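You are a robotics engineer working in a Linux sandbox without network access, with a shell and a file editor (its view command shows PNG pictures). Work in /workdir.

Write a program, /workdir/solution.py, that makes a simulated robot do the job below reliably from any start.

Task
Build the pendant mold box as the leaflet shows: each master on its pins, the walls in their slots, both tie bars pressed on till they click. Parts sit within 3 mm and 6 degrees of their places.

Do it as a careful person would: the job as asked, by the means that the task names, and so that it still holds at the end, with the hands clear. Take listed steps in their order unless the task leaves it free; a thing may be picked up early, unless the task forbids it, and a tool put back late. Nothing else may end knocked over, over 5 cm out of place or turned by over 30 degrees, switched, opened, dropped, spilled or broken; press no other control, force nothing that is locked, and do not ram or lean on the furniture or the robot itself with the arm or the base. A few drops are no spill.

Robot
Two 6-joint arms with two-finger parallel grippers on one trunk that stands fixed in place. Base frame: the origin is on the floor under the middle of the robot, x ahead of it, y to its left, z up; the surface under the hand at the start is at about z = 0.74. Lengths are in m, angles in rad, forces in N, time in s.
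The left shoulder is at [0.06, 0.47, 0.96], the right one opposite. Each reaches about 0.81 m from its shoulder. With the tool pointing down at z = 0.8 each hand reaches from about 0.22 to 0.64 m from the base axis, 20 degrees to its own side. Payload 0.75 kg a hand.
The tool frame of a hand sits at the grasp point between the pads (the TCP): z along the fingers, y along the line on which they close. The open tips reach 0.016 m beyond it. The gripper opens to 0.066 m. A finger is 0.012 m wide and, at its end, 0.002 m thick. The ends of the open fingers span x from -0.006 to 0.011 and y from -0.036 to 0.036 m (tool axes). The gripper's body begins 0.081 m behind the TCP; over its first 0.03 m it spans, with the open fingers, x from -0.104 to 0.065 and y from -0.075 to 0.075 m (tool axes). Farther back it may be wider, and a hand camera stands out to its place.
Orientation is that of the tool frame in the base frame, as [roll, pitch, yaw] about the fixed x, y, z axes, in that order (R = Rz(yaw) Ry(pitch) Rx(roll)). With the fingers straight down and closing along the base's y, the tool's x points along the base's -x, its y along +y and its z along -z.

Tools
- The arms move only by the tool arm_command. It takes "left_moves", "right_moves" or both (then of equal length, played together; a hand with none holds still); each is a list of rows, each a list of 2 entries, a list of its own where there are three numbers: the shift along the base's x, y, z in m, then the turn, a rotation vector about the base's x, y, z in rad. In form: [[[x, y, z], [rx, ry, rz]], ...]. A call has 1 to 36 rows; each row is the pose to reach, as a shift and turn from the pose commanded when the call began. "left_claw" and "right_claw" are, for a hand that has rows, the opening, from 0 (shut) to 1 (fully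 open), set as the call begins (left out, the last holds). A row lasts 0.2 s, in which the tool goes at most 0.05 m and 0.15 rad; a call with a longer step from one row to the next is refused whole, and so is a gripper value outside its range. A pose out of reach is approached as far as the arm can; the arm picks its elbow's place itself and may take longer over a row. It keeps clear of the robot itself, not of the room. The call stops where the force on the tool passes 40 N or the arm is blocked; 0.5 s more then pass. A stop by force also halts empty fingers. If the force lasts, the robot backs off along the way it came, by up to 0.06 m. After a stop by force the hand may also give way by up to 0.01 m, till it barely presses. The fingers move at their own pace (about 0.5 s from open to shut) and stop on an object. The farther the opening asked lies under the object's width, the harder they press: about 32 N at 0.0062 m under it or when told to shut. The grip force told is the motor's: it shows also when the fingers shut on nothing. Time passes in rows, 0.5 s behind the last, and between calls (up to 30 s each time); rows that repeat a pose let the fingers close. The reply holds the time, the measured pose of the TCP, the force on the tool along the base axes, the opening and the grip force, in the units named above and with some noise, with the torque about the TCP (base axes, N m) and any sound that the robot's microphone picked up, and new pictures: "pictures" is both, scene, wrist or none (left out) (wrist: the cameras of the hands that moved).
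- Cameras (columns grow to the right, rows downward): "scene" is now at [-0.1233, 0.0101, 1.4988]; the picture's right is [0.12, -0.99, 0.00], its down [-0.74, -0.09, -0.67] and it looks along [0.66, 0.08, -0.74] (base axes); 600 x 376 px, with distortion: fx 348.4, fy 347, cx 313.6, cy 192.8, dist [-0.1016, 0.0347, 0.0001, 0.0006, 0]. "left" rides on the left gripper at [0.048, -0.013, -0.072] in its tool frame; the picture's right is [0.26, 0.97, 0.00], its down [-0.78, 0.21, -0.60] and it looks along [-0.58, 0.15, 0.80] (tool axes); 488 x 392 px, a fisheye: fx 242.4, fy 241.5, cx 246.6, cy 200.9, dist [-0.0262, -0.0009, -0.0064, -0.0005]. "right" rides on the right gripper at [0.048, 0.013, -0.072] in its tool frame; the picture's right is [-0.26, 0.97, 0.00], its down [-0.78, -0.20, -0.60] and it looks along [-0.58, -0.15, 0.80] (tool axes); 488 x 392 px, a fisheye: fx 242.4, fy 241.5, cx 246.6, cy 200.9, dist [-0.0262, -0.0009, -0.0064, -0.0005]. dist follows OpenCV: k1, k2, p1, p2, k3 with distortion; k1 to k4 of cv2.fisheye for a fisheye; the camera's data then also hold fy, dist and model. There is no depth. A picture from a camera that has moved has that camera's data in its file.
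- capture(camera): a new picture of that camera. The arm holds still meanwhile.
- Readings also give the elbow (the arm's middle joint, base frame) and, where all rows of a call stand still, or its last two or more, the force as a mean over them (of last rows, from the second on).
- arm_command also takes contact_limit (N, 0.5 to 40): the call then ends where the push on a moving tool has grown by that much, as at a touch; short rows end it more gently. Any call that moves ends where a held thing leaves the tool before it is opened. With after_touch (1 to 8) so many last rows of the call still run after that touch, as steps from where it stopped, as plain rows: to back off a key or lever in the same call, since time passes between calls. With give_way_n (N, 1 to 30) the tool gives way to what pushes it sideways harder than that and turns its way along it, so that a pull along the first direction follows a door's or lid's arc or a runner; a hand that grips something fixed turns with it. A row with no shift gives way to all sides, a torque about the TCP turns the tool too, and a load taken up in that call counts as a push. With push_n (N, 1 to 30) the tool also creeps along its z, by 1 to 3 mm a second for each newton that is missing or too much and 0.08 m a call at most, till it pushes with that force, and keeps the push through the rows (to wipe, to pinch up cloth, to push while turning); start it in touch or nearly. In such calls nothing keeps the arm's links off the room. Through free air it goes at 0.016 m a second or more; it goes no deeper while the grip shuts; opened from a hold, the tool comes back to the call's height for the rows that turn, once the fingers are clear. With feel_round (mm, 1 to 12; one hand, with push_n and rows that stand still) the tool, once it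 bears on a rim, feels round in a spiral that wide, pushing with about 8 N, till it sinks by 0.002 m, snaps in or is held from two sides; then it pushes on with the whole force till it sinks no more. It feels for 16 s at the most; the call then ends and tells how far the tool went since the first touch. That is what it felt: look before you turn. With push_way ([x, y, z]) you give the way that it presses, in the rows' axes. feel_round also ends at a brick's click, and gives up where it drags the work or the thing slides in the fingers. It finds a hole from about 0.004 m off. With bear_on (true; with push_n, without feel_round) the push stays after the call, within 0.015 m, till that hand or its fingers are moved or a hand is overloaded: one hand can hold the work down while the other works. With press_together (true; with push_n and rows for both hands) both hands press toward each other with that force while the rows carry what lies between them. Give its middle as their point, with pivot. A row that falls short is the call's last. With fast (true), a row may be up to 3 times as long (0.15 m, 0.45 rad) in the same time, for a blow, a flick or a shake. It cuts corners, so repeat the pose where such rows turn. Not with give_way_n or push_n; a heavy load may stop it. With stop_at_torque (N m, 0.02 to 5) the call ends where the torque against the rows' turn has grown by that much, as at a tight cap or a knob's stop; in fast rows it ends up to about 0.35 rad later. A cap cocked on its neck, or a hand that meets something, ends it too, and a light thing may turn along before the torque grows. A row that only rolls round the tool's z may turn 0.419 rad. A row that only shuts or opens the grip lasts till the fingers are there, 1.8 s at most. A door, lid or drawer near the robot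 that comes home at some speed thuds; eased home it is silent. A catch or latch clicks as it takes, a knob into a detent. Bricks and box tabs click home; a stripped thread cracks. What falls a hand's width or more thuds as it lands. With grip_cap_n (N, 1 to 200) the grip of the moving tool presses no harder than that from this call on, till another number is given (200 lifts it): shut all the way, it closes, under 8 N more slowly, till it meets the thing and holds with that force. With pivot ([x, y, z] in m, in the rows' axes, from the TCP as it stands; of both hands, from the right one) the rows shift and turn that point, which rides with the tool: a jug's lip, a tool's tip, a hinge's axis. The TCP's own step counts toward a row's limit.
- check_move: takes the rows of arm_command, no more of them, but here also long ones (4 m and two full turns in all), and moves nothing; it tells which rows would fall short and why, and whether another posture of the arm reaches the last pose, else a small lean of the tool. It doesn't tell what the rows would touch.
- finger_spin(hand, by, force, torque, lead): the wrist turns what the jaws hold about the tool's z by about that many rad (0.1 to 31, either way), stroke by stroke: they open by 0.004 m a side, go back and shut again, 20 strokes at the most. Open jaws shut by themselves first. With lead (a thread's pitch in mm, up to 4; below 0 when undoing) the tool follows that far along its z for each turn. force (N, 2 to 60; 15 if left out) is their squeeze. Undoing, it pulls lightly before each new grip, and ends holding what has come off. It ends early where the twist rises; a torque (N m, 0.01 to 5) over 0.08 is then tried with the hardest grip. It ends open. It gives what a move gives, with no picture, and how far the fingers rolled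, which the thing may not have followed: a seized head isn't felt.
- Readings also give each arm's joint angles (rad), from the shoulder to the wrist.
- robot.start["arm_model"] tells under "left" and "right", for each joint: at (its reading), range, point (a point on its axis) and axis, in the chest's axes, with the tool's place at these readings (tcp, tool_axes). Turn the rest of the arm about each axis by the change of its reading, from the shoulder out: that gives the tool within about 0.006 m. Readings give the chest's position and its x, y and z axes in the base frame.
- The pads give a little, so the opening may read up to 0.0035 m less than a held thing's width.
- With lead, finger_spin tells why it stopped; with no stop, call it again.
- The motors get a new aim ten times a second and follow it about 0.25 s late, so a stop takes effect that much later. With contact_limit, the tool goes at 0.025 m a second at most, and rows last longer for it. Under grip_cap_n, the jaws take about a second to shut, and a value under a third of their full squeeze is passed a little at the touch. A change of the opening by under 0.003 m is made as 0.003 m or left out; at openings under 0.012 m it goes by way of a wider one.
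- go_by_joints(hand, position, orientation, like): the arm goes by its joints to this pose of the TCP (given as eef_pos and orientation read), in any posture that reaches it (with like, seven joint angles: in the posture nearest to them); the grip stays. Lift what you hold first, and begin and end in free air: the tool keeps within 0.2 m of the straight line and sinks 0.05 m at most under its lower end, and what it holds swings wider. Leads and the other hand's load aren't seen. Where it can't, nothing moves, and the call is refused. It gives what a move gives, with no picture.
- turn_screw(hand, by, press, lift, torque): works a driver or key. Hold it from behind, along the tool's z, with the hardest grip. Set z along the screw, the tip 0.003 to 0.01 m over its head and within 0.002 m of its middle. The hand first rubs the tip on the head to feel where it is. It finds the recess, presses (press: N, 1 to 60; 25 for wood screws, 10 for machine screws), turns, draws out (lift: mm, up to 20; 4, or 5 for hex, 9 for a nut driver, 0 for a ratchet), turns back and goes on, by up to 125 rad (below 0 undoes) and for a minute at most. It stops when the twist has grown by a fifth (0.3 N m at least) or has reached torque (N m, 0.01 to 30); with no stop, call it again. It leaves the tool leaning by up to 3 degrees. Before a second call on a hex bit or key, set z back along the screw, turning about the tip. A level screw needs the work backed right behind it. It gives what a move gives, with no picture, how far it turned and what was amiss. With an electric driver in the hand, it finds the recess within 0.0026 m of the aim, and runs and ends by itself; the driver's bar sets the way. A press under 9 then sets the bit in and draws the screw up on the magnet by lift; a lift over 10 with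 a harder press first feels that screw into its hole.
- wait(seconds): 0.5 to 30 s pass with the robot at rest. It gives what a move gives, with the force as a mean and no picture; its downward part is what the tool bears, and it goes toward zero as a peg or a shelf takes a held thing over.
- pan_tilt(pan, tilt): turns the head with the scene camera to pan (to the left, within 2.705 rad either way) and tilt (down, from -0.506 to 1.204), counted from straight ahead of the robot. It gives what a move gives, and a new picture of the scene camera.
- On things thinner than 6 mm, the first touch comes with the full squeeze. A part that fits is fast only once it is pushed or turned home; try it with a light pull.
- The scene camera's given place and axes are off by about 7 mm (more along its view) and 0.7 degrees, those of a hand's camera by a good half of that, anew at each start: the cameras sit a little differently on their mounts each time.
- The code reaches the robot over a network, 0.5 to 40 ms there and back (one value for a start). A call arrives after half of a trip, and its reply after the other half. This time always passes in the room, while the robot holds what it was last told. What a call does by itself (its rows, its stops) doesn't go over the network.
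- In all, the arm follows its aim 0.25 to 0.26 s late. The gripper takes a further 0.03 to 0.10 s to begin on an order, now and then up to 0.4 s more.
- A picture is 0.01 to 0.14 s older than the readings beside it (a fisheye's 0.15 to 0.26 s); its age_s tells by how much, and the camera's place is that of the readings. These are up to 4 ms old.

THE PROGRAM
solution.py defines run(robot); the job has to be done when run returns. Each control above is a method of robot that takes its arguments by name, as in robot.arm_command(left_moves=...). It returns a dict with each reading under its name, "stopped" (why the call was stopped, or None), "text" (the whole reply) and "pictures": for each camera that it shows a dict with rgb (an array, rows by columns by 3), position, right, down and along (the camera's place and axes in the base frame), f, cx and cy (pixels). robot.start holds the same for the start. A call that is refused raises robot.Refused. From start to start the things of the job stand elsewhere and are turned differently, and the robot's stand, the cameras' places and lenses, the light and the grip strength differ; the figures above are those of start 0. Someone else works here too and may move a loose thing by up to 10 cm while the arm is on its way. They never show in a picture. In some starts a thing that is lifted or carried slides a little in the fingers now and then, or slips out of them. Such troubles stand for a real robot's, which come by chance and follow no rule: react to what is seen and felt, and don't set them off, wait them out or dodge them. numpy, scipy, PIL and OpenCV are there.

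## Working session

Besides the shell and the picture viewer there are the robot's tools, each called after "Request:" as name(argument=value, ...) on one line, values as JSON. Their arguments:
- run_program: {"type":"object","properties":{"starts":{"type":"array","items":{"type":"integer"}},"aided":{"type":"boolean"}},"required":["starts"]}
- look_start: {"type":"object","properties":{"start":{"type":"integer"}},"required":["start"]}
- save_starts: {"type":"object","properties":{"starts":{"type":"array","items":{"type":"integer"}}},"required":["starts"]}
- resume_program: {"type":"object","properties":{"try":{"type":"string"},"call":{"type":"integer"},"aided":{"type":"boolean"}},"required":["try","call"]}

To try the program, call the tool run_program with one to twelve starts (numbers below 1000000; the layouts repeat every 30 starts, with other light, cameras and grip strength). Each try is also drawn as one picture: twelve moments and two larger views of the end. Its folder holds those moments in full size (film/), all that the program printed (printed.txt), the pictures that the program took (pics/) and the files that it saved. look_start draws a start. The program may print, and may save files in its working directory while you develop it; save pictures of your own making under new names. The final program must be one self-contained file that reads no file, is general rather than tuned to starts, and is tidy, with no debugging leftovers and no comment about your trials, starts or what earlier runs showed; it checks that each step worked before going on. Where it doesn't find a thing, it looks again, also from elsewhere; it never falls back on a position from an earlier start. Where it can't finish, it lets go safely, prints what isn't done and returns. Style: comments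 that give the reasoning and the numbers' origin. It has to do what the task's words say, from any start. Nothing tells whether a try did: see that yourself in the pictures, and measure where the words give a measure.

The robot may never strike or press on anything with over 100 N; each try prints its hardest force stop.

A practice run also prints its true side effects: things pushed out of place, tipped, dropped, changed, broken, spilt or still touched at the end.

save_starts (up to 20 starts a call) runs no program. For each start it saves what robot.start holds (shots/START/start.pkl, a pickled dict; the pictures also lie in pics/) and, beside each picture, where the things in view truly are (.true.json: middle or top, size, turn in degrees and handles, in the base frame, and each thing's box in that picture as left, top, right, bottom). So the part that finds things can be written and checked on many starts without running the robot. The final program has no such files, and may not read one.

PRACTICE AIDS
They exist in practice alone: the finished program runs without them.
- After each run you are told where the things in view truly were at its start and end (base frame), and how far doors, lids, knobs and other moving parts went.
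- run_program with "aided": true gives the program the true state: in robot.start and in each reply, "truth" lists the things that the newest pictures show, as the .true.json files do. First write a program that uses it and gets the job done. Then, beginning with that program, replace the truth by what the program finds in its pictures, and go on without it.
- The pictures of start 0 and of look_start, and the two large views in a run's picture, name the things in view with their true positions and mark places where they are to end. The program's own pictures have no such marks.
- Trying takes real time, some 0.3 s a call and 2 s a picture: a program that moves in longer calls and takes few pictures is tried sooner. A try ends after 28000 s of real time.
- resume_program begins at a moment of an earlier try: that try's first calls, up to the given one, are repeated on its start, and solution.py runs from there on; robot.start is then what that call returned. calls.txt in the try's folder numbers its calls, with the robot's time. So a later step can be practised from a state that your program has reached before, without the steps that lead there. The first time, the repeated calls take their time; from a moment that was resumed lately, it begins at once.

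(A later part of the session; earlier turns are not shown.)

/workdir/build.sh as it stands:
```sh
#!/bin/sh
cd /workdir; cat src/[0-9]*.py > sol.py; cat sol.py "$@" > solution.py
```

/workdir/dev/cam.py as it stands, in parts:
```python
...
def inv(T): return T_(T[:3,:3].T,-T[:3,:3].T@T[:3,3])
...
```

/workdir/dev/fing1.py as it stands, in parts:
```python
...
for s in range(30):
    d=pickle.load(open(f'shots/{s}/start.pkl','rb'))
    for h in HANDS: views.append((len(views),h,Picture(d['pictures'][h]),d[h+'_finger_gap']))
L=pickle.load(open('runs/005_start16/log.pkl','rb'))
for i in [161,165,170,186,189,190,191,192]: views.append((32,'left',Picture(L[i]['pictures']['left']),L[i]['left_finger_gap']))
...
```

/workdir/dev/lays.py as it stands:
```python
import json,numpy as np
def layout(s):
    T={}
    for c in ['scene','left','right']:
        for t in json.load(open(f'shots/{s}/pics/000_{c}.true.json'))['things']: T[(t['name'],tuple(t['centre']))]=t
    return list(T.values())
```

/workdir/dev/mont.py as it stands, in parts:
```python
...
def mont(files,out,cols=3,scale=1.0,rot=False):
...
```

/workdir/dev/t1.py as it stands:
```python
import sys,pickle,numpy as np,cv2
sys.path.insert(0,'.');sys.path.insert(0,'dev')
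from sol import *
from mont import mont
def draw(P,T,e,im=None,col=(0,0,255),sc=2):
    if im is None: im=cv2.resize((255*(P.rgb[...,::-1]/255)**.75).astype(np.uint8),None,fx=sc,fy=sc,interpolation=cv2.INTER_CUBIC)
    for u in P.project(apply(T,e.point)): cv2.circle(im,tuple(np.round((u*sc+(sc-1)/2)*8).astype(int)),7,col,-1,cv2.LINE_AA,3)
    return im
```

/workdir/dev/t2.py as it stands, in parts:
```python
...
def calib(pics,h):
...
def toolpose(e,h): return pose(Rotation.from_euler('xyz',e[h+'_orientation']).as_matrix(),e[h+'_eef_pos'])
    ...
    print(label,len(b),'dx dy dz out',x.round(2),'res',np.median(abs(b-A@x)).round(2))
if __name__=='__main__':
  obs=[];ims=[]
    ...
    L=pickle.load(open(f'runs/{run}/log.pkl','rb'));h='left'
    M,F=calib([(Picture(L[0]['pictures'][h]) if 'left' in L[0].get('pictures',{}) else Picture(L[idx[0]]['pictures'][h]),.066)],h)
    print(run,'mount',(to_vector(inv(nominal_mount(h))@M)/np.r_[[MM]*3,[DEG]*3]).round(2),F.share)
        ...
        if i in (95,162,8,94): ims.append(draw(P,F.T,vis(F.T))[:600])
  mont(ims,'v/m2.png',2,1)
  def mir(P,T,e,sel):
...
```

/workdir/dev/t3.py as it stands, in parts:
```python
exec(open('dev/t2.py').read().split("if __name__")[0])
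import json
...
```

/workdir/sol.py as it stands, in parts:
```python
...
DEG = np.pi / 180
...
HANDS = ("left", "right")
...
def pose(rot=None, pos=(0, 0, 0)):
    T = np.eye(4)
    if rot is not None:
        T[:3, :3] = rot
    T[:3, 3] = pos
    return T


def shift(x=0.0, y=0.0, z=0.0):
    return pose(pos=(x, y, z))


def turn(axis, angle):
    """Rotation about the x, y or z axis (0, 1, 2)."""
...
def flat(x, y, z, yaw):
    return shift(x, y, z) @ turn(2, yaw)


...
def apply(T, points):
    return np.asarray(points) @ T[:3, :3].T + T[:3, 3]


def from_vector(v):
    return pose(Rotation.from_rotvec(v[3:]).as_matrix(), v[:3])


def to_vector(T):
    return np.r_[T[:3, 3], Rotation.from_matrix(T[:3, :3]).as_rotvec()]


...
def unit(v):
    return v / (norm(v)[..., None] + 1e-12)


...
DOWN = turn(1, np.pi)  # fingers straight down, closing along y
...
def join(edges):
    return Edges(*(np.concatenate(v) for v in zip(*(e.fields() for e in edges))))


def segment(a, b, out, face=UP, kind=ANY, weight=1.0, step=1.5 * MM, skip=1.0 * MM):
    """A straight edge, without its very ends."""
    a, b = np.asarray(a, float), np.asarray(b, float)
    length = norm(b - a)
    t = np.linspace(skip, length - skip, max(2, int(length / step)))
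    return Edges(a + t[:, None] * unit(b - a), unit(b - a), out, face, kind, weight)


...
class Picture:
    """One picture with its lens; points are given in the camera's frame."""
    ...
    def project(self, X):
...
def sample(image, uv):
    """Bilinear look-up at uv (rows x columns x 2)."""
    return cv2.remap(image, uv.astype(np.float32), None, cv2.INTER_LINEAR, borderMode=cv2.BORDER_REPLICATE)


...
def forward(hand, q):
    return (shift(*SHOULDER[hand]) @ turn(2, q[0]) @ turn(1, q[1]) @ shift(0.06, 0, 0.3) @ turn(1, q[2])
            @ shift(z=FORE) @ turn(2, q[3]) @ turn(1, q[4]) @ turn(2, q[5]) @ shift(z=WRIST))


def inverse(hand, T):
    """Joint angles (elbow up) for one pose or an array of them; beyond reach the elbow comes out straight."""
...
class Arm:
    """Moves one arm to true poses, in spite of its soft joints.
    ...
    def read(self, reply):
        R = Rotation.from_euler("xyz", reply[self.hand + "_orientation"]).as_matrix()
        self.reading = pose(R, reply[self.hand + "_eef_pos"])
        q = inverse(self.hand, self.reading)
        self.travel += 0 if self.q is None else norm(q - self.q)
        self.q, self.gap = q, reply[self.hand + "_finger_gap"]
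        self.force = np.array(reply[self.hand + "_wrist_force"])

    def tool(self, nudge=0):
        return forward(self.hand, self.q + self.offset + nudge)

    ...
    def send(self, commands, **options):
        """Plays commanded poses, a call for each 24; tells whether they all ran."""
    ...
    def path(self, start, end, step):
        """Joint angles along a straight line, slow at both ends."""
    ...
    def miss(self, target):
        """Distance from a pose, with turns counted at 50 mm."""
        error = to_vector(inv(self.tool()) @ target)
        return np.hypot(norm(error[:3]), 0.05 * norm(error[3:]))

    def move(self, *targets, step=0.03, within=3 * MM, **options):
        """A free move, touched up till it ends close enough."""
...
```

```bash
cd /workdir && cat > dev/t5.py <<'E'
exec(open('dev/t2.py').read().split("if __name__")[0])
from cam import Cam
L=pickle.load(open('runs/005_start16/log.pkl','rb'));S=pickle.load(open('shots/16/start.pkl','rb'))
M=calib([(Picture(S['pictures']['left']),.066)],'left')[0]
ims=[]
def xz(P,C,label):
    # strip: brightness along the plane y=cam y, by angle from straight down toward -x
    a=np.radians(np.arange(-10,100,.1));ys=np.arange(-.25,.25,.002)
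    D=np.stack(np.broadcast_arrays(-np.sin(a)[None],ys[:,None],-np.cos(a)[None]),-1)
    im=sample(P.rgb,P.project(D@C[:3,:3]))[...,::-1];im=(255*(im/255)**.5).astype(np.uint8).copy()
    for k in range(0,100,10): cv2.putText(im,str(k),(100+k*10,12),0,.4,(0,0,255));cv2.line(im,(100+k*10,0),(100+k*10,25),(0,0,255))
    cv2.putText(im,label+str(C[:3,3].round(3)),(5,240),0,.5,(0,255,255));ims.append(im)
for i in (185,186,183):
    xz(Picture(L[i]['pictures']['left']),toolpose(L[i],'left')@M,str(i))
mont(ims,'v/m2.png',1,1.3)
for s in (16,7,0):
    S=pickle.load(open(f'shots/{s}/start.pkl','rb'));P=Picture(S['pictures']['scene'])
    X=np.c_[np.arange(0.05,.3,.001),np.zeros(250),np.full(250,.9)];v=sample(P.smooth,P.project(apply(inv(P.pose),X))[None])[0].mean(1)
    print(s,P.pose[:3,3],X[np.diff(v).argmax()])
E
python3 dev/t5.py; python3 - <<'E'
import json
for s in (9,11,12,16,21,22,27):
  for c in ('scene','left','right'):
    for t in json.load(open(f'/workdir/shots/{s}/pics/000_{c}.true.json'))['things']:
        if 'leaf' in t['name']: print(s,c,t)
E
```

```text
16 [-1.3770e-01 -1.4000e-03  1.4812e+00] [0.176 0.    0.9  ]
7 [-0.1368  0.0208  1.485 ] [0.172 0.    0.9  ]
0 [-0.1233  0.0101  1.4988] [0.136 0.    0.9  ]
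9 scene {'name': 'pendant mold box leaflet', 'centre': [0.69, -0.004, 0.873], 'size': [0.42, 0.193, 0.265], 'yaw': -90.0, 'tilt': 0, 'foot_top_z': [0.74, 1.005], 'box': [267, 66, 391, 160]}
9 left {'name': 'pendant mold box leaflet', 'centre': [0.69, -0.004, 0.873], 'size': [0.42, 0.193, 0.265], 'yaw': -90.0, 'tilt': 0, 'foot_top_z': [0.74, 1.005], 'box': [-13, 134, 163, 392]}
9 right {'name': 'pendant mold box leaflet', 'centre': [0.69, -0.004, 0.873], 'size': [0.42, 0.193, 0.265], 'yaw': -90.0, 'tilt': 0, 'foot_top_z': [0.74, 1.005], 'box': [233, 213, 427, 371]}
11 scene {'name': 'pendant mold box leaflet', 'centre': [0.729, 0.001, 0.873], 'size': [0.42, 0.193, 0.265], 'yaw': -88.0, 'tilt': 0, 'foot_top_z': [0.74, 1.005], 'box': [143, 27, 297, 149]}
11 left {'name': 'pendant mold box leaflet', 'centre': [0.729, 0.001, 0.873], 'size': [0.42, 0.193, 0.265], 'yaw': -88.0, 'tilt': 0, 'foot_top_z': [0.74, 1.005], 'box': [43, 223, 235, 414]}
11 right {'name': 'pendant mold box leaflet', 'centre': [0.729, 0.001, 0.873], 'size': [0.42, 0.193, 0.265], 'yaw': -88.0, 'tilt': 0, 'foot_top_z': [0.74, 1.005], 'box': [252, 224, 455, 391]}
12 scene {'name': 'pendant mold box leaflet', 'centre': [0.679, 0.161, 0.873], 'size': [0.42, 0.193, 0.265], 'yaw': -94.0, 'tilt': 0, 'foot_top_z': [0.74, 1.005], 'box': [305, 119, 433, 216]}
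12 left {'name': 'pendant mold box leaflet', 'centre': [0.679, 0.161, 0.873], 'size': [0.42, 0.193, 0.265], 'yaw': -94.0, 'tilt': 0, 'foot_top_z': [0.74, 1.005], 'box': [94, 202, 312, 363]}
12 right {'name': 'pendant mold box leaflet', 'centre': [0.679, 0.161, 0.873], 'size': [0.42, 0.193, 0.265], 'yaw': -94.0, 'tilt': 0, 'foot_top_z': [0.74, 1.005], 'box': [292, 193, 433, 368]}
16 scene {'name': 'pendant mold box leaflet', 'centre': [0.71, 0.041, 0.873], 'size': [0.42, 0.193, 0.265], 'yaw': -85.0, 'tilt': 0, 'foot_top_z': [0.74, 1.005], 'box': [216, -4, 365, 107]}
16 left {'name': 'pendant mold box leaflet', 'centre': [0.71, 0.041, 0.873], 'size': [0.42, 0.193, 0.265], 'yaw': -85.0, 'tilt': 0, 'foot_top_z': [0.74, 1.005], 'box': [43, 192, 214, 380]}
16 right {'name': 'pendant mold box leaflet', 'centre': [0.71, 0.041, 0.873], 'size': [0.42, 0.193, 0.265], 'yaw': -85.0, 'tilt': 0, 'foot_top_z': [0.74, 1.005], 'box': [224, 211, 441, 383]}
21 scene {'name': 'pendant mold box leaflet', 'centre': [0.753, 0.125, 0.873], 'size': [0.42, 0.193, 0.265], 'yaw': -101.0, 'tilt': 0, 'foot_top_z': [0.74, 1.005], 'box': [273, -3, 416, 119]}
21 left {'name': 'pendant mold box leaflet', 'centre': [0.753, 0.125, 0.873], 'size': [0.42, 0.193, 0.265], 'yaw': -101.0, 'tilt': 0, 'foot_top_z': [0.74, 1.005], 'box': [30, 210, 259, 399]}
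21 right {'name': 'pendant mold box leaflet', 'centre': [0.753, 0.125, 0.873], 'size': [0.42, 0.193, 0.265], 'yaw': -101.0, 'tilt': 0, 'foot_top_z': [0.74, 1.005], 'box': [271, 227, 445, 394]}
22 scene {'name': 'pendant mold box leaflet', 'centre': [0.8, 0.161, 0.873], 'size': [0.42, 0.193, 0.265], 'yaw': -78.0, 'tilt': 0, 'foot_top_z': [0.74, 1.005], 'box': [317, 90, 431, 172]}
22 left {'name': 'pendant mold box leaflet', 'centre': [0.8, 0.161, 0.873], 'size': [0.42, 0.193, 0.265], 'yaw': -78.0, 'tilt': 0, 'foot_top_z': [0.74, 1.005], 'box': [41, 211, 248, 388]}
22 right {'name': 'pendant mold box leaflet', 'centre': [0.8, 0.161, 0.873], 'size': [0.42, 0.193, 0.265], 'yaw': -78.0, 'tilt': 0, 'foot_top_z': [0.74, 1.005], 'box': [277, 233, 469, 397]}
27 scene {'name': 'pendant mold box leaflet', 'centre': [0.739, -0.081, 0.873], 'size': [0.42, 0.193, 0.265], 'yaw': -83.0, 'tilt': 0, 'foot_top_z': [0.74, 1.005], 'box': [239, 44, 358, 136]}
27 left {'name': 'pendant mold box leaflet', 'centre': [0.739, -0.081, 0.873], 'size': [0.42, 0.193, 0.265], 'yaw': -83.0, 'tilt': 0, 'foot_top_z': [0.74, 1.005], 'box': [41, 196, 172, 348]}
27 right {'name': 'pendant mold box leaflet', 'centre': [0.739, -0.081, 0.873], 'size': [0.42, 0.193, 0.265], 'yaw': -83.0, 'tilt': 0, 'foot_top_z': [0.74, 1.005], 'box': [196, 220, 430, 389]}
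```

View /workdir/v/m2.png

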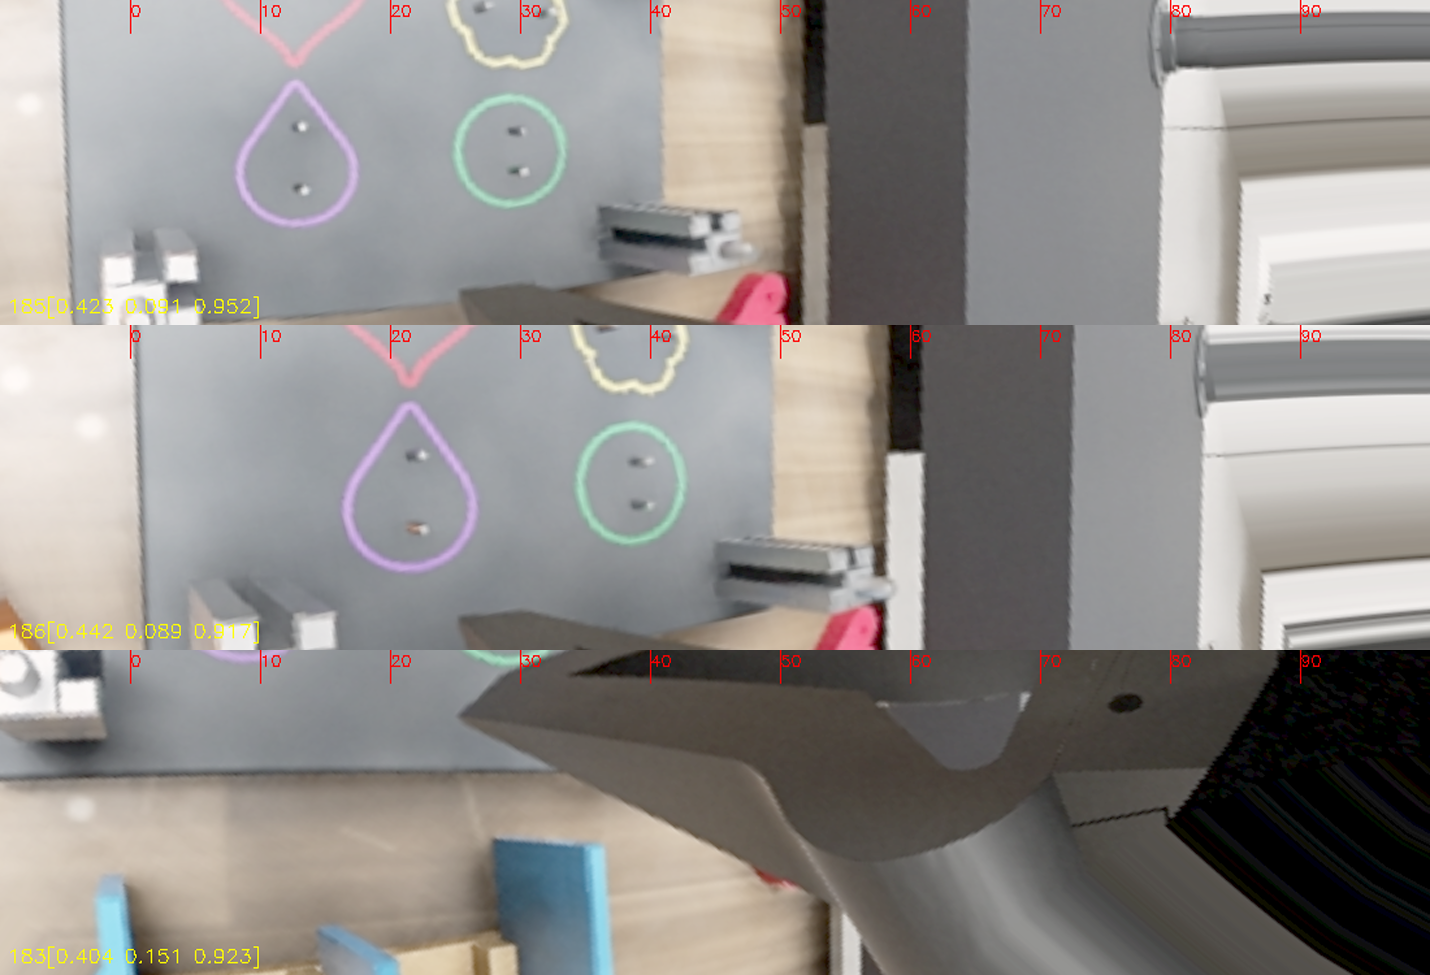

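```bash
cd /workdir && cat > dev/t6.py <<'E'
exec(open('dev/t2.py').read().split("if __name__")[0])
from lays import layout
ims=[]
for s in (9,22,12):
    t=[t for t in layout(s) if 'leaf' in t['name']][0];S=pickle.load(open(f'shots/{s}/start.pkl','rb'))
    for c in ('scene','left'):
        P=Picture(S['pictures'][c]);T=inv(P.pose)@flat(*t['centre'][:2],.74,t['yaw']*DEG+np.pi/2)
        a,b=np.array([-.0965,0,.003]),np.array([-.0965+.135,0,.265]);w=np.array([0,.21,0])
        e=join([segment(a-w,a+w,(1,0,0),step=.01),segment(b-w,b+w,(1,0,0),step=.01),segment(a-w,b-w,(0,1,0),step=.01),segment(a+w,b+w,(0,1,0),step=.01)])
        im=draw(P,T,e,sc=2);ims.append(im[:450,400:1000] if c=='scene' else im[300:750,100:700])
mont(ims[::2]+ims[1::2],'v/m2.png',3,1)
E
python3 dev/t6.py
```

```text
(no output)
```

View /workdir/v/m2.png

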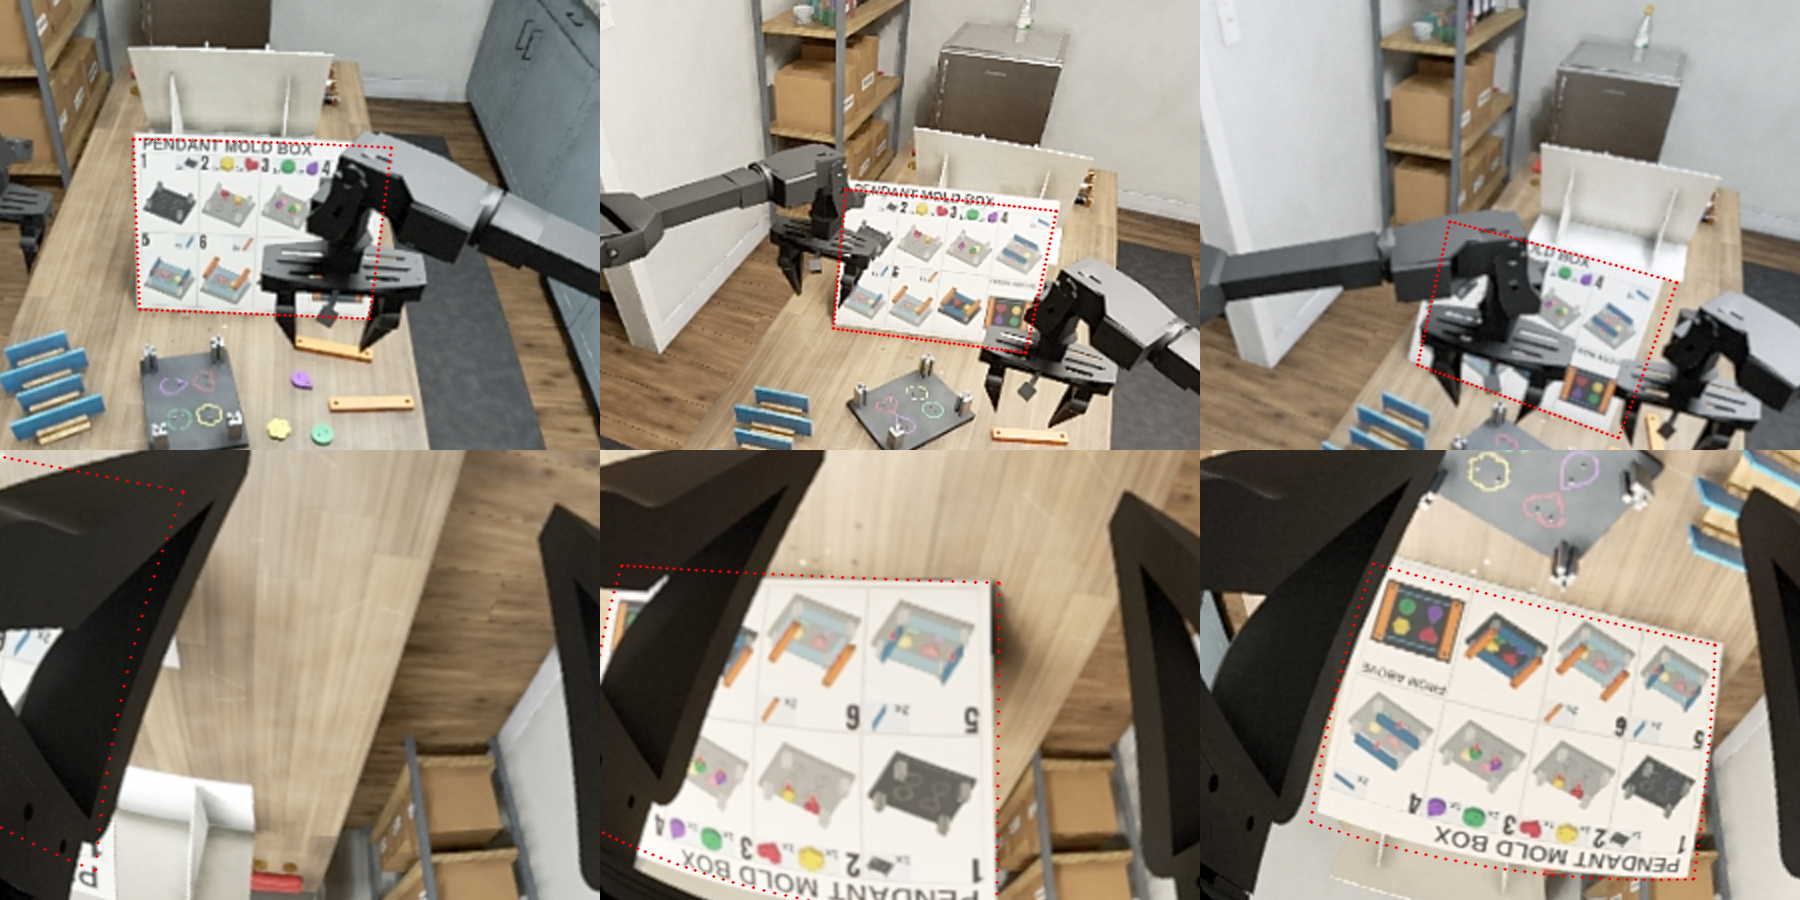

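```bash
cd /workdir
cat > dev/collect.py <<'E'
import pickle
def upright(x,y,z,heading,pitch=0):
    return flat(x,y,z,heading)@DOWN@turn(1,pitch)
def run(robot):
    x=np.zeros(12);arms={h:Arm(robot,h,x[6*i:6*i+6]) for i,h in enumerate(HANDS)};out=[]
    for h,s in (('left',1),('right',-1)):
        a=arms[h];T=upright(.32,s*.42,1.04,-s*.3);a.move(T,within=1);print(h,'park',a.miss(T))
    r=robot.pan_tilt(pan=0,tilt=.87);out.append(('scene',r['pictures']['scene'],None))
    for h,s in (('left',1),('right',-1)):
        a=arms[h]
        for X,Y,Z,hd,p in ((.42,.22,1.0,-90,0),(.42,.08,1.0,-90,12),(.27,.12,.97,180-40,0)):
            T=upright(X,s*Y,Z,s*hd*DEG,p*DEG);a.move(T,within=1);m0=a.miss(T);a.move(T,within=1);m1=a.miss(T);a.move(T,within=1)
            print(h,np.round(np.array([m0,m1,a.miss(T)])*1000,2),(a.friction.T*1000).round(1).tolist())
            r=robot.capture(camera=h);a.read(r) if h+'_eef_pos' in r else print('no readings',r.keys());out.append((h,r['pictures'][h],a.tool()))
        a.move(upright(.32,s*.42,1.04,-s*.3),within=1)
    pickle.dump((robot.start,out),open('log.pkl','wb'))
    a=arms['left']
    for X in (.22,.2,.19,.18,.17):
      for z in (.76,.8):
        for hd in (180,90):
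          T=upright(X,.15,z,hd*DEG-.1);T1=upright(X,.15,1.,hd*DEG-.1)
          rows=[[(U[:3,3]-a.command[:3,3]).tolist(),to_vector(U@inv(a.command))[3:].tolist()] for U in (T1,T)]
          if robot.start['head pan, tilt'][0]==0.12: print(X,z,hd,robot.check_move(left_moves=rows)['text'][:300])
E
./build.sh dev/collect.py
```

```text
(no output)
```

Request:
run_program(starts=[0,7,10,16,19])

```text
start 0: the program crashed; ended at 16 s after 7 calls; force stops 0; side effects: none; picture: runs/009_start0/film.png
truly, at the start (base frame, m): mold box base middle [0.521, 0.095, 0.776], turned 18.0 degrees; heart master middle [0.318, -0.134, 0.746], turned 96.0 degrees; flower master middle [0.368, -0.248, 0.746], turned 166.0 degrees; teardrop master middle [0.463, -0.062, 0.746], turned -5.0 degrees; disc master middle [0.391, -0.11, 0.746], turned 73.0 degrees; long mold wall middle [0.351, 0.287, 0.77], turned -92.0 degrees; short mold wall middle [0.401, 0.286, 0.77], turned -92.0 degrees; long mold wall middle [0.451, 0.284, 0.77], turned -92.0 degrees; short mold wall middle [0.501, 0.283, 0.77], turned -92.0 degrees; tie bar middle [0.298, 0.062, 0.747], turned -47.0 degrees; tie bar middle [0.566, -0.168, 0.747], turned 97.0 degrees; wall rack middle [0.426, 0.285, 0.749], turned -92.0 degrees
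truly, at the end (base frame, m): mold box base middle [0.521, 0.095, 0.776], turned 18.0 degrees; heart master middle [0.318, -0.134, 0.746], turned 96.0 degrees; flower master middle [0.368, -0.248, 0.746], turned 166.0 degrees; teardrop master middle [0.463, -0.062, 0.746], turned -5.0 degrees; disc master middle [0.391, -0.11, 0.746], turned 73.0 degrees; long mold wall middle [0.351, 0.287, 0.77], turned -92.0 degrees; short mold wall middle [0.401, 0.286, 0.77], turned -92.0 degrees; long mold wall middle [0.451, 0.284, 0.77], turned -92.0 degrees; short mold wall middle [0.501, 0.283, 0.77], turned -92.0 degrees; tie bar middle [0.298, 0.062, 0.747], turned -47.0 degrees; tie bar middle [0.566, -0.168, 0.747], turned 97.0 degrees; wall rack middle [0.426, 0.285, 0.749], turned -92.0 degrees; pendant mold box leaflet middle [0.765, 0.109, 0.873], turned -90.0 degrees
left park 0.003983049418431821
right park 0.003298534983514663
left [8.53 5.28 1.5 ] [[-3.5, 13.1, -3.5, 4.7, 14.9, 0.2], [4.1, 11.1, 11.1, 3.9, 6.6, 6.8]]
no readings dict_keys(['stopped', 'text', 'taken', 'pictures'])
Traceback (most recent call last):
  File "solution.py", line 662, in run
    T=upright(X,s*Y,Z,s*hd*DEG,p*DEG);a.move(T,within=1);m0=a.miss(T);a.move(T,within=1);m1=a.miss(T);a.move(T,within=1)
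                                      ~~~~~~^^^^^^^^^^^^
  File "solution.py", line 638, in move
    if not self.follow(targets, step, **options):
           ~~~~~~~~~~~^^^^^^^^^^^^^^^^^^^^^^^^^^
  File "solution.py", line 606, in follow
    raise Trouble("a pose is out of the %s arm's reach" % self.hand)
<run_path>.Trouble: a pose is out of the left arm's reach

start 7: the program crashed; ended at 15 s after 7 calls; force stops 0; side effects: none; picture: runs/009_start7/film.png
truly, at the start (base frame, m): mold box base middle [0.606, 0.156, 0.776], turned -81.0 degrees; heart master middle [0.459, 0.171, 0.746], turned 122.0 degrees; flower master middle [0.325, -0.075, 0.746], turned -169.0 degrees; teardrop master middle [0.342, 0.065, 0.746], turned -173.0 degrees; disc master middle [0.406, 0.073, 0.746], turned 87.0 degrees; long mold wall middle [0.336, 0.389, 0.77], turned -94.0 degrees; short mold wall middle [0.386, 0.386, 0.77], turned -94.0 degrees; long mold wall middle [0.436, 0.383, 0.77], turned -94.0 degrees; short mold wall middle [0.486, 0.38, 0.77], turned -94.0 degrees; tie bar middle [0.479, -0.114, 0.747], turned -161.0 degrees; tie bar middle [0.603, -0.063, 0.747], turned -133.0 degrees; wall rack middle [0.411, 0.385, 0.749], turned -94.0 degrees
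truly, at the end (base frame, m): mold box base middle [0.606, 0.156, 0.776], turned -81.0 degrees; heart master middle [0.459, 0.171, 0.746], turned 122.0 degrees; flower master middle [0.325, -0.075, 0.746], turned -169.0 degrees; teardrop master middle [0.342, 0.065, 0.746], turned -173.0 degrees; disc master middle [0.406, 0.073, 0.746], turned 87.0 degrees; long mold wall middle [0.336, 0.389, 0.77], turned -94.0 degrees; short mold wall middle [0.386, 0.386, 0.77], turned -94.0 degrees; long mold wall middle [0.436, 0.383, 0.77], turned -94.0 degrees; short mold wall middle [0.486, 0.38, 0.77], turned -94.0 degrees; tie bar middle [0.479, -0.114, 0.747], turned -161.0 degrees; tie bar middle [0.603, -0.063, 0.747], turned -133.0 degrees; wall rack middle [0.411, 0.385, 0.749], turned -94.0 degrees
left park 0.0016317506493478066
right park 0.006906427854094994
left [6.39 2.64 1.74] [[-2.9, 17.8, -8.0, 5.3, 16.3, -0.1], [6.5, 14.8, 6.8, 4.0, 6.8, 6.8]]
no readings dict_keys(['stopped', 'text', 'taken', 'pictures'])
Traceback (most recent call last):
  File "solution.py", line 662, in run
    T=upright(X,s*Y,Z,s*hd*DEG,p*DEG);a.move(T,within=1);m0=a.miss(T);a.move(T,within=1);m1=a.miss(T);a.move(T,within=1)
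                                      ~~~~~~^^^^^^^^^^^^
  File "solution.py", line 638, in move
    if not self.follow(targets, step, **options):
           ~~~~~~~~~~~^^^^^^^^^^^^^^^^^^^^^^^^^^
  File "solution.py", line 606, in follow
    raise Trouble("a pose is out of the %s arm's reach" % self.hand)
<run_path>.Trouble: a pose is out of the left arm's reach

start 10: the program crashed; ended at 16 s after 7 calls; force stops 0; side effects: none; picture: runs/009_start10/film.png
truly, at the start (base frame, m): mold box base middle [0.469, -0.059, 0.776], turned 33.0 degrees; heart master middle [0.196, -0.318, 0.746], turned -75.0 degrees; flower master middle [0.292, 0.05, 0.745], turned 164.0 degrees; teardrop master middle [0.239, -0.121, 0.746], turned -145.0 degrees; disc master middle [0.23, 0.009, 0.746], turned 162.0 degrees; long mold wall middle [0.244, 0.202, 0.77], turned -108.0 degrees; short mold wall middle [0.291, 0.186, 0.77], turned -108.0 degrees; long mold wall middle [0.339, 0.171, 0.77], turned -108.0 degrees; short mold wall middle [0.386, 0.155, 0.77], turned -108.0 degrees; tie bar middle [0.344, -0.267, 0.747], turned -118.0 degrees; tie bar middle [0.504, -0.253, 0.747], turned -41.0 degrees; wall rack middle [0.315, 0.178, 0.749], turned -108.0 degrees
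truly, at the end (base frame, m): mold box base middle [0.469, -0.059, 0.776], turned 33.0 degrees; heart master middle [0.196, -0.318, 0.746], turned -75.0 degrees; flower master middle [0.292, 0.05, 0.745], turned 164.0 degrees; teardrop master middle [0.239, -0.121, 0.746], turned -145.0 degrees; disc master middle [0.23, 0.009, 0.746], turned 162.0 degrees; long mold wall middle [0.244, 0.202, 0.77], turned -108.0 degrees; short mold wall middle [0.291, 0.186, 0.77], turned -108.0 degrees; long mold wall middle [0.339, 0.171, 0.77], turned -108.0 degrees; short mold wall middle [0.386, 0.155, 0.77], turned -108.0 degrees; tie bar middle [0.344, -0.267, 0.747], turned -118.0 degrees; tie bar middle [0.504, -0.253, 0.747], turned -41.0 degrees; wall rack middle [0.315, 0.178, 0.749], turned -108.0 degrees; pendant mold box leaflet middle [0.748, 0.027, 0.873], turned -85.0 degrees
left park 0.004197266971782773
right park 0.0022324097902258946
left [9.42 4.04 1.16] [[0.2, 6.9, -3.3, 4.8, 14.8, -0.4], [6.7, 12.1, 12.9, 2.7, 7.6, 4.4]]
no readings dict_keys(['stopped', 'text', 'taken', 'pictures'])
Traceback (most recent call last):
  File "solution.py", line 662, in run
    T=upright(X,s*Y,Z,s*hd*DEG,p*DEG);a.move(T,within=1);m0=a.miss(T);a.move(T,within=1);m1=a.miss(T);a.move(T,within=1)
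                                      ~~~~~~^^^^^^^^^^^^
  File "solution.py", line 638, in move
    if not self.follow(targets, step, **options):
           ~~~~~~~~~~~^^^^^^^^^^^^^^^^^^^^^^^^^^
  File "solution.py", line 606, in follow
    raise Trouble("a pose is out of the %s arm's reach" % self.hand)
<run_path>.Trouble: a pose is out of the left arm's reach

start 16: the program crashed; ended at 15 s after 7 calls; force stops 0; side effects: none; picture: runs/009_start16/film.png
truly, at the start (base frame, m): mold box base middle [0.347, 0.072, 0.776], turned 179.0 degrees; heart master middle [0.197, 0.178, 0.746], turned 90.0 degrees; flower master middle [0.383, -0.166, 0.746], turned 161.0 degrees; teardrop master middle [0.232, -0.053, 0.746], turned -110.0 degrees; disc master middle [0.246, -0.167, 0.746], turned 56.0 degrees; long mold wall middle [0.309, 0.238, 0.77], turned -87.0 degrees; short mold wall middle [0.359, 0.241, 0.77], turned -87.0 degrees; long mold wall middle [0.409, 0.243, 0.77], turned -87.0 degrees; short mold wall middle [0.459, 0.246, 0.77], turned -87.0 degrees; tie bar middle [0.493, -0.195, 0.747], turned -149.0 degrees; tie bar middle [0.506, 0.09, 0.747], turned -150.0 degrees; wall rack middle [0.384, 0.242, 0.749], turned -87.0 degrees; pendant mold box leaflet middle [0.71, 0.041, 0.873], turned -85.0 degrees
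truly, at the end (base frame, m): mold box base middle [0.347, 0.072, 0.776], turned 179.0 degrees; heart master middle [0.197, 0.178, 0.746], turned 90.0 degrees; flower master middle [0.383, -0.166, 0.746], turned 161.0 degrees; teardrop master middle [0.232, -0.053, 0.746], turned -110.0 degrees; disc master middle [0.246, -0.167, 0.746], turned 56.0 degrees; long mold wall middle [0.309, 0.238, 0.77], turned -87.0 degrees; short mold wall middle [0.359, 0.241, 0.77], turned -87.0 degrees; long mold wall middle [0.409, 0.243, 0.77], turned -87.0 degrees; short mold wall middle [0.459, 0.246, 0.77], turned -87.0 degrees; tie bar middle [0.493, -0.195, 0.747], turned -149.0 degrees; tie bar middle [0.506, 0.09, 0.747], turned -150.0 degrees; wall rack middle [0.384, 0.242, 0.749], turned -87.0 degrees; pendant mold box leaflet middle [0.71, 0.041, 0.873], turned -85.0 degrees
left park 0.002756784762015389
right park 0.005782216157703942
left [7.39 1.46 2.93] [[-2.2, 16.3, -7.8, 3.2, 21.5, -5.0], [6.4, 13.4, 5.7, 3.6, 2.5, 3.4]]
no readings dict_keys(['stopped', 'text', 'taken', 'pictures'])
Traceback (most recent call last):
  File "solution.py", line 662, in run
    T=upright(X,s*Y,Z,s*hd*DEG,p*DEG);a.move(T,within=1);m0=a.miss(T);a.move(T,within=1);m1=a.miss(T);a.move(T,within=1)
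                                      ~~~~~~^^^^^^^^^^^^
  File "solution.py", line 638, in move
    if not self.follow(targets, step, **options):
           ~~~~~~~~~~~^^^^^^^^^^^^^^^^^^^^^^^^^^
  File "solution.py", line 606, in follow
    raise Trouble("a pose is out of the %s arm's reach" % self.hand)
<run_path>.Trouble: a pose is out of the left arm's reach

start 19: the program crashed; ended at 15 s after 7 calls; force stops 0; side effects: none; picture: runs/009_start19/film.png
truly, at the start (base frame, m): mold box base middle [0.482, -0.061, 0.776], turned 130.0 degrees; heart master middle [0.313, -0.11, 0.746], turned 0.0 degrees; flower master middle [0.262, -0.312, 0.745], turned -154.0 degrees; teardrop master middle [0.483, -0.33, 0.746], turned -17.0 degrees; disc master middle [0.262, -0.017, 0.746], turned -6.0 degrees; long mold wall middle [0.276, 0.156, 0.77], turned -85.0 degrees; short mold wall middle [0.326, 0.16, 0.77], turned -85.0 degrees; long mold wall middle [0.376, 0.164, 0.77], turned -85.0 degrees; short mold wall middle [0.426, 0.168, 0.77], turned -85.0 degrees; tie bar middle [0.337, -0.338, 0.747], turned -174.0 degrees; tie bar middle [0.587, -0.332, 0.747], turned 8.0 degrees; wall rack middle [0.351, 0.162, 0.749], turned -85.0 degrees
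truly, at the end (base frame, m): mold box base middle [0.482, -0.061, 0.776], turned 130.0 degrees; heart master middle [0.313, -0.11, 0.746], turned 0.0 degrees; flower master middle [0.262, -0.312, 0.745], turned -154.0 degrees; teardrop master middle [0.483, -0.33, 0.746], turned -17.0 degrees; disc master middle [0.262, -0.017, 0.746], turned -6.0 degrees; long mold wall middle [0.276, 0.156, 0.77], turned -85.0 degrees; short mold wall middle [0.326, 0.16, 0.77], turned -85.0 degrees; long mold wall middle [0.376, 0.164, 0.77], turned -85.0 degrees; short mold wall middle [0.426, 0.168, 0.77], turned -85.0 degrees; tie bar middle [0.337, -0.338, 0.747], turned -174.0 degrees; tie bar middle [0.587, -0.332, 0.747], turned 8.0 degrees; wall rack middle [0.351, 0.162, 0.749], turned -85.0 degrees
left park 0.005910233933423134
right park 0.004008576769042075
left [6.98 3.89 0.83] [[-1.1, 13.7, -11.8, -0.3, 23.8, 0.0], [4.1, 11.6, 9.6, 2.9, 0.6, 5.2]]
no readings dict_keys(['stopped', 'text', 'taken', 'pictures'])
Traceback (most recent call last):
  File "solution.py", line 662, in run
    T=upright(X,s*Y,Z,s*hd*DEG,p*DEG);a.move(T,within=1);m0=a.miss(T);a.move(T,within=1);m1=a.miss(T);a.move(T,within=1)
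                                      ~~~~~~^^^^^^^^^^^^
  File "solution.py", line 638, in move
    if not self.follow(targets, step, **options):
           ~~~~~~~~~~~^^^^^^^^^^^^^^^^^^^^^^^^^^
  File "solution.py", line 606, in follow
    raise Trouble("a pose is out of the %s arm's reach" % self.hand)
<run_path>.Trouble: a pose is out of the left arm's reach
```

```bash
cd /workdir && cat > dev/motion.py <<'E'
import pickle
def upright(x,y,z,heading,pitch=0):
    return flat(x,y,z,heading)@DOWN@turn(1,pitch)
def run(robot):
    rng=np.random.default_rng(0);log=[]
    a=Arm(robot,'right',np.zeros(6));a.move(upright(.32,-.42,1.04,.3),within=1)
    a=Arm(robot,'left',np.zeros(6));h='left'
    a.move(upright(.42,.12,.9,-.8),within=1)
    sag,band=np.array([[0, 13, -10, 0, 24, 0], [6, 15, 6.5, 3, 5.5, 7]])*1e-3
    for n in range(60):
        size=[.08,.02,.004,.001][n%4];hold=[1,3,6][(n//4)%3]
        T=a.tool()
        if n%4==0: T=upright(.42+rng.uniform(-.06,.06),.12+rng.uniform(-.06,.06),.9+rng.uniform(-.03,.03),-.8+rng.uniform(-1,1))
        else: T=shift(*(unit(rng.normal(size=3))*size))@T@from_vector(np.r_[0,0,0,rng.normal(size=3)*min(size*2,.01)])
        start=a.q;end=inverse(h,T);path=a.path(start,end,.03 if n%4==0 else .006)
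        mark,way,commands=start,np.zeros(6),[]
        for q in path:
            moved=np.abs(q-mark)>a.LEAST
            way,mark=np.where(moved,np.sign(q-mark),way),np.where(moved,q,mark)
            commands.append(forward(h,q-sag+band*way))
        split=(n//12)%2
        if split:
            a.send(commands+[commands[-1]]*(hold-1));q1=a.q;a.send([forward(h,end-sag)]);q2=a.q
        else:
            a.send(commands+[commands[-1]]*hold+[forward(h,end-sag)]);q1=q2=a.q
        a.read(robot.wait(seconds=1));log.append((size,hold,split,start,end,way,q1,q2,a.q))
    pickle.dump(log,open('log.pkl','wb'))
E
./build.sh dev/motion.py
```

```text
(no output)
```

Request:
run_program(starts=[0], aided=true)

```text
start 0: the program ran to its end; ended at 244 s after 146 calls; force stops 0; side effects: none; picture: runs/010_start0/film.png
truly, at the start (base frame, m): mold box base middle [0.521, 0.095, 0.776], turned 18.0 degrees; heart master middle [0.318, -0.134, 0.746], turned 96.0 degrees; flower master middle [0.368, -0.248, 0.746], turned 166.0 degrees; teardrop master middle [0.463, -0.062, 0.746], turned -5.0 degrees; disc master middle [0.391, -0.11, 0.746], turned 73.0 degrees; long mold wall middle [0.351, 0.287, 0.77], turned -92.0 degrees; short mold wall middle [0.401, 0.286, 0.77], turned -92.0 degrees; long mold wall middle [0.451, 0.284, 0.77], turned -92.0 degrees; short mold wall middle [0.501, 0.283, 0.77], turned -92.0 degrees; tie bar middle [0.298, 0.062, 0.747], turned -47.0 degrees; tie bar middle [0.566, -0.168, 0.747], turned 97.0 degrees; wall rack middle [0.426, 0.285, 0.749], turned -92.0 degrees
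truly, at the end (base frame, m): mold box base middle [0.521, 0.095, 0.776], turned 18.0 degrees; heart master middle [0.318, -0.134, 0.746], turned 96.0 degrees; flower master middle [0.368, -0.248, 0.746], turned 166.0 degrees; teardrop master middle [0.463, -0.062, 0.746], turned -5.0 degrees; disc master middle [0.391, -0.11, 0.746], turned 73.0 degrees; long mold wall middle [0.351, 0.287, 0.77], turned -92.0 degrees; short mold wall middle [0.401, 0.286, 0.77], turned -92.0 degrees; long mold wall middle [0.451, 0.284, 0.77], turned -92.0 degrees; short mold wall middle [0.501, 0.283, 0.77], turned -92.0 degrees; tie bar middle [0.298, 0.062, 0.747], turned -47.0 degrees; tie bar middle [0.566, -0.168, 0.747], turned 97.0 degrees; wall rack middle [0.426, 0.285, 0.749], turned -92.0 degrees; pendant mold box leaflet middle [0.765, 0.109, 0.873], turned -90.0 degrees
```

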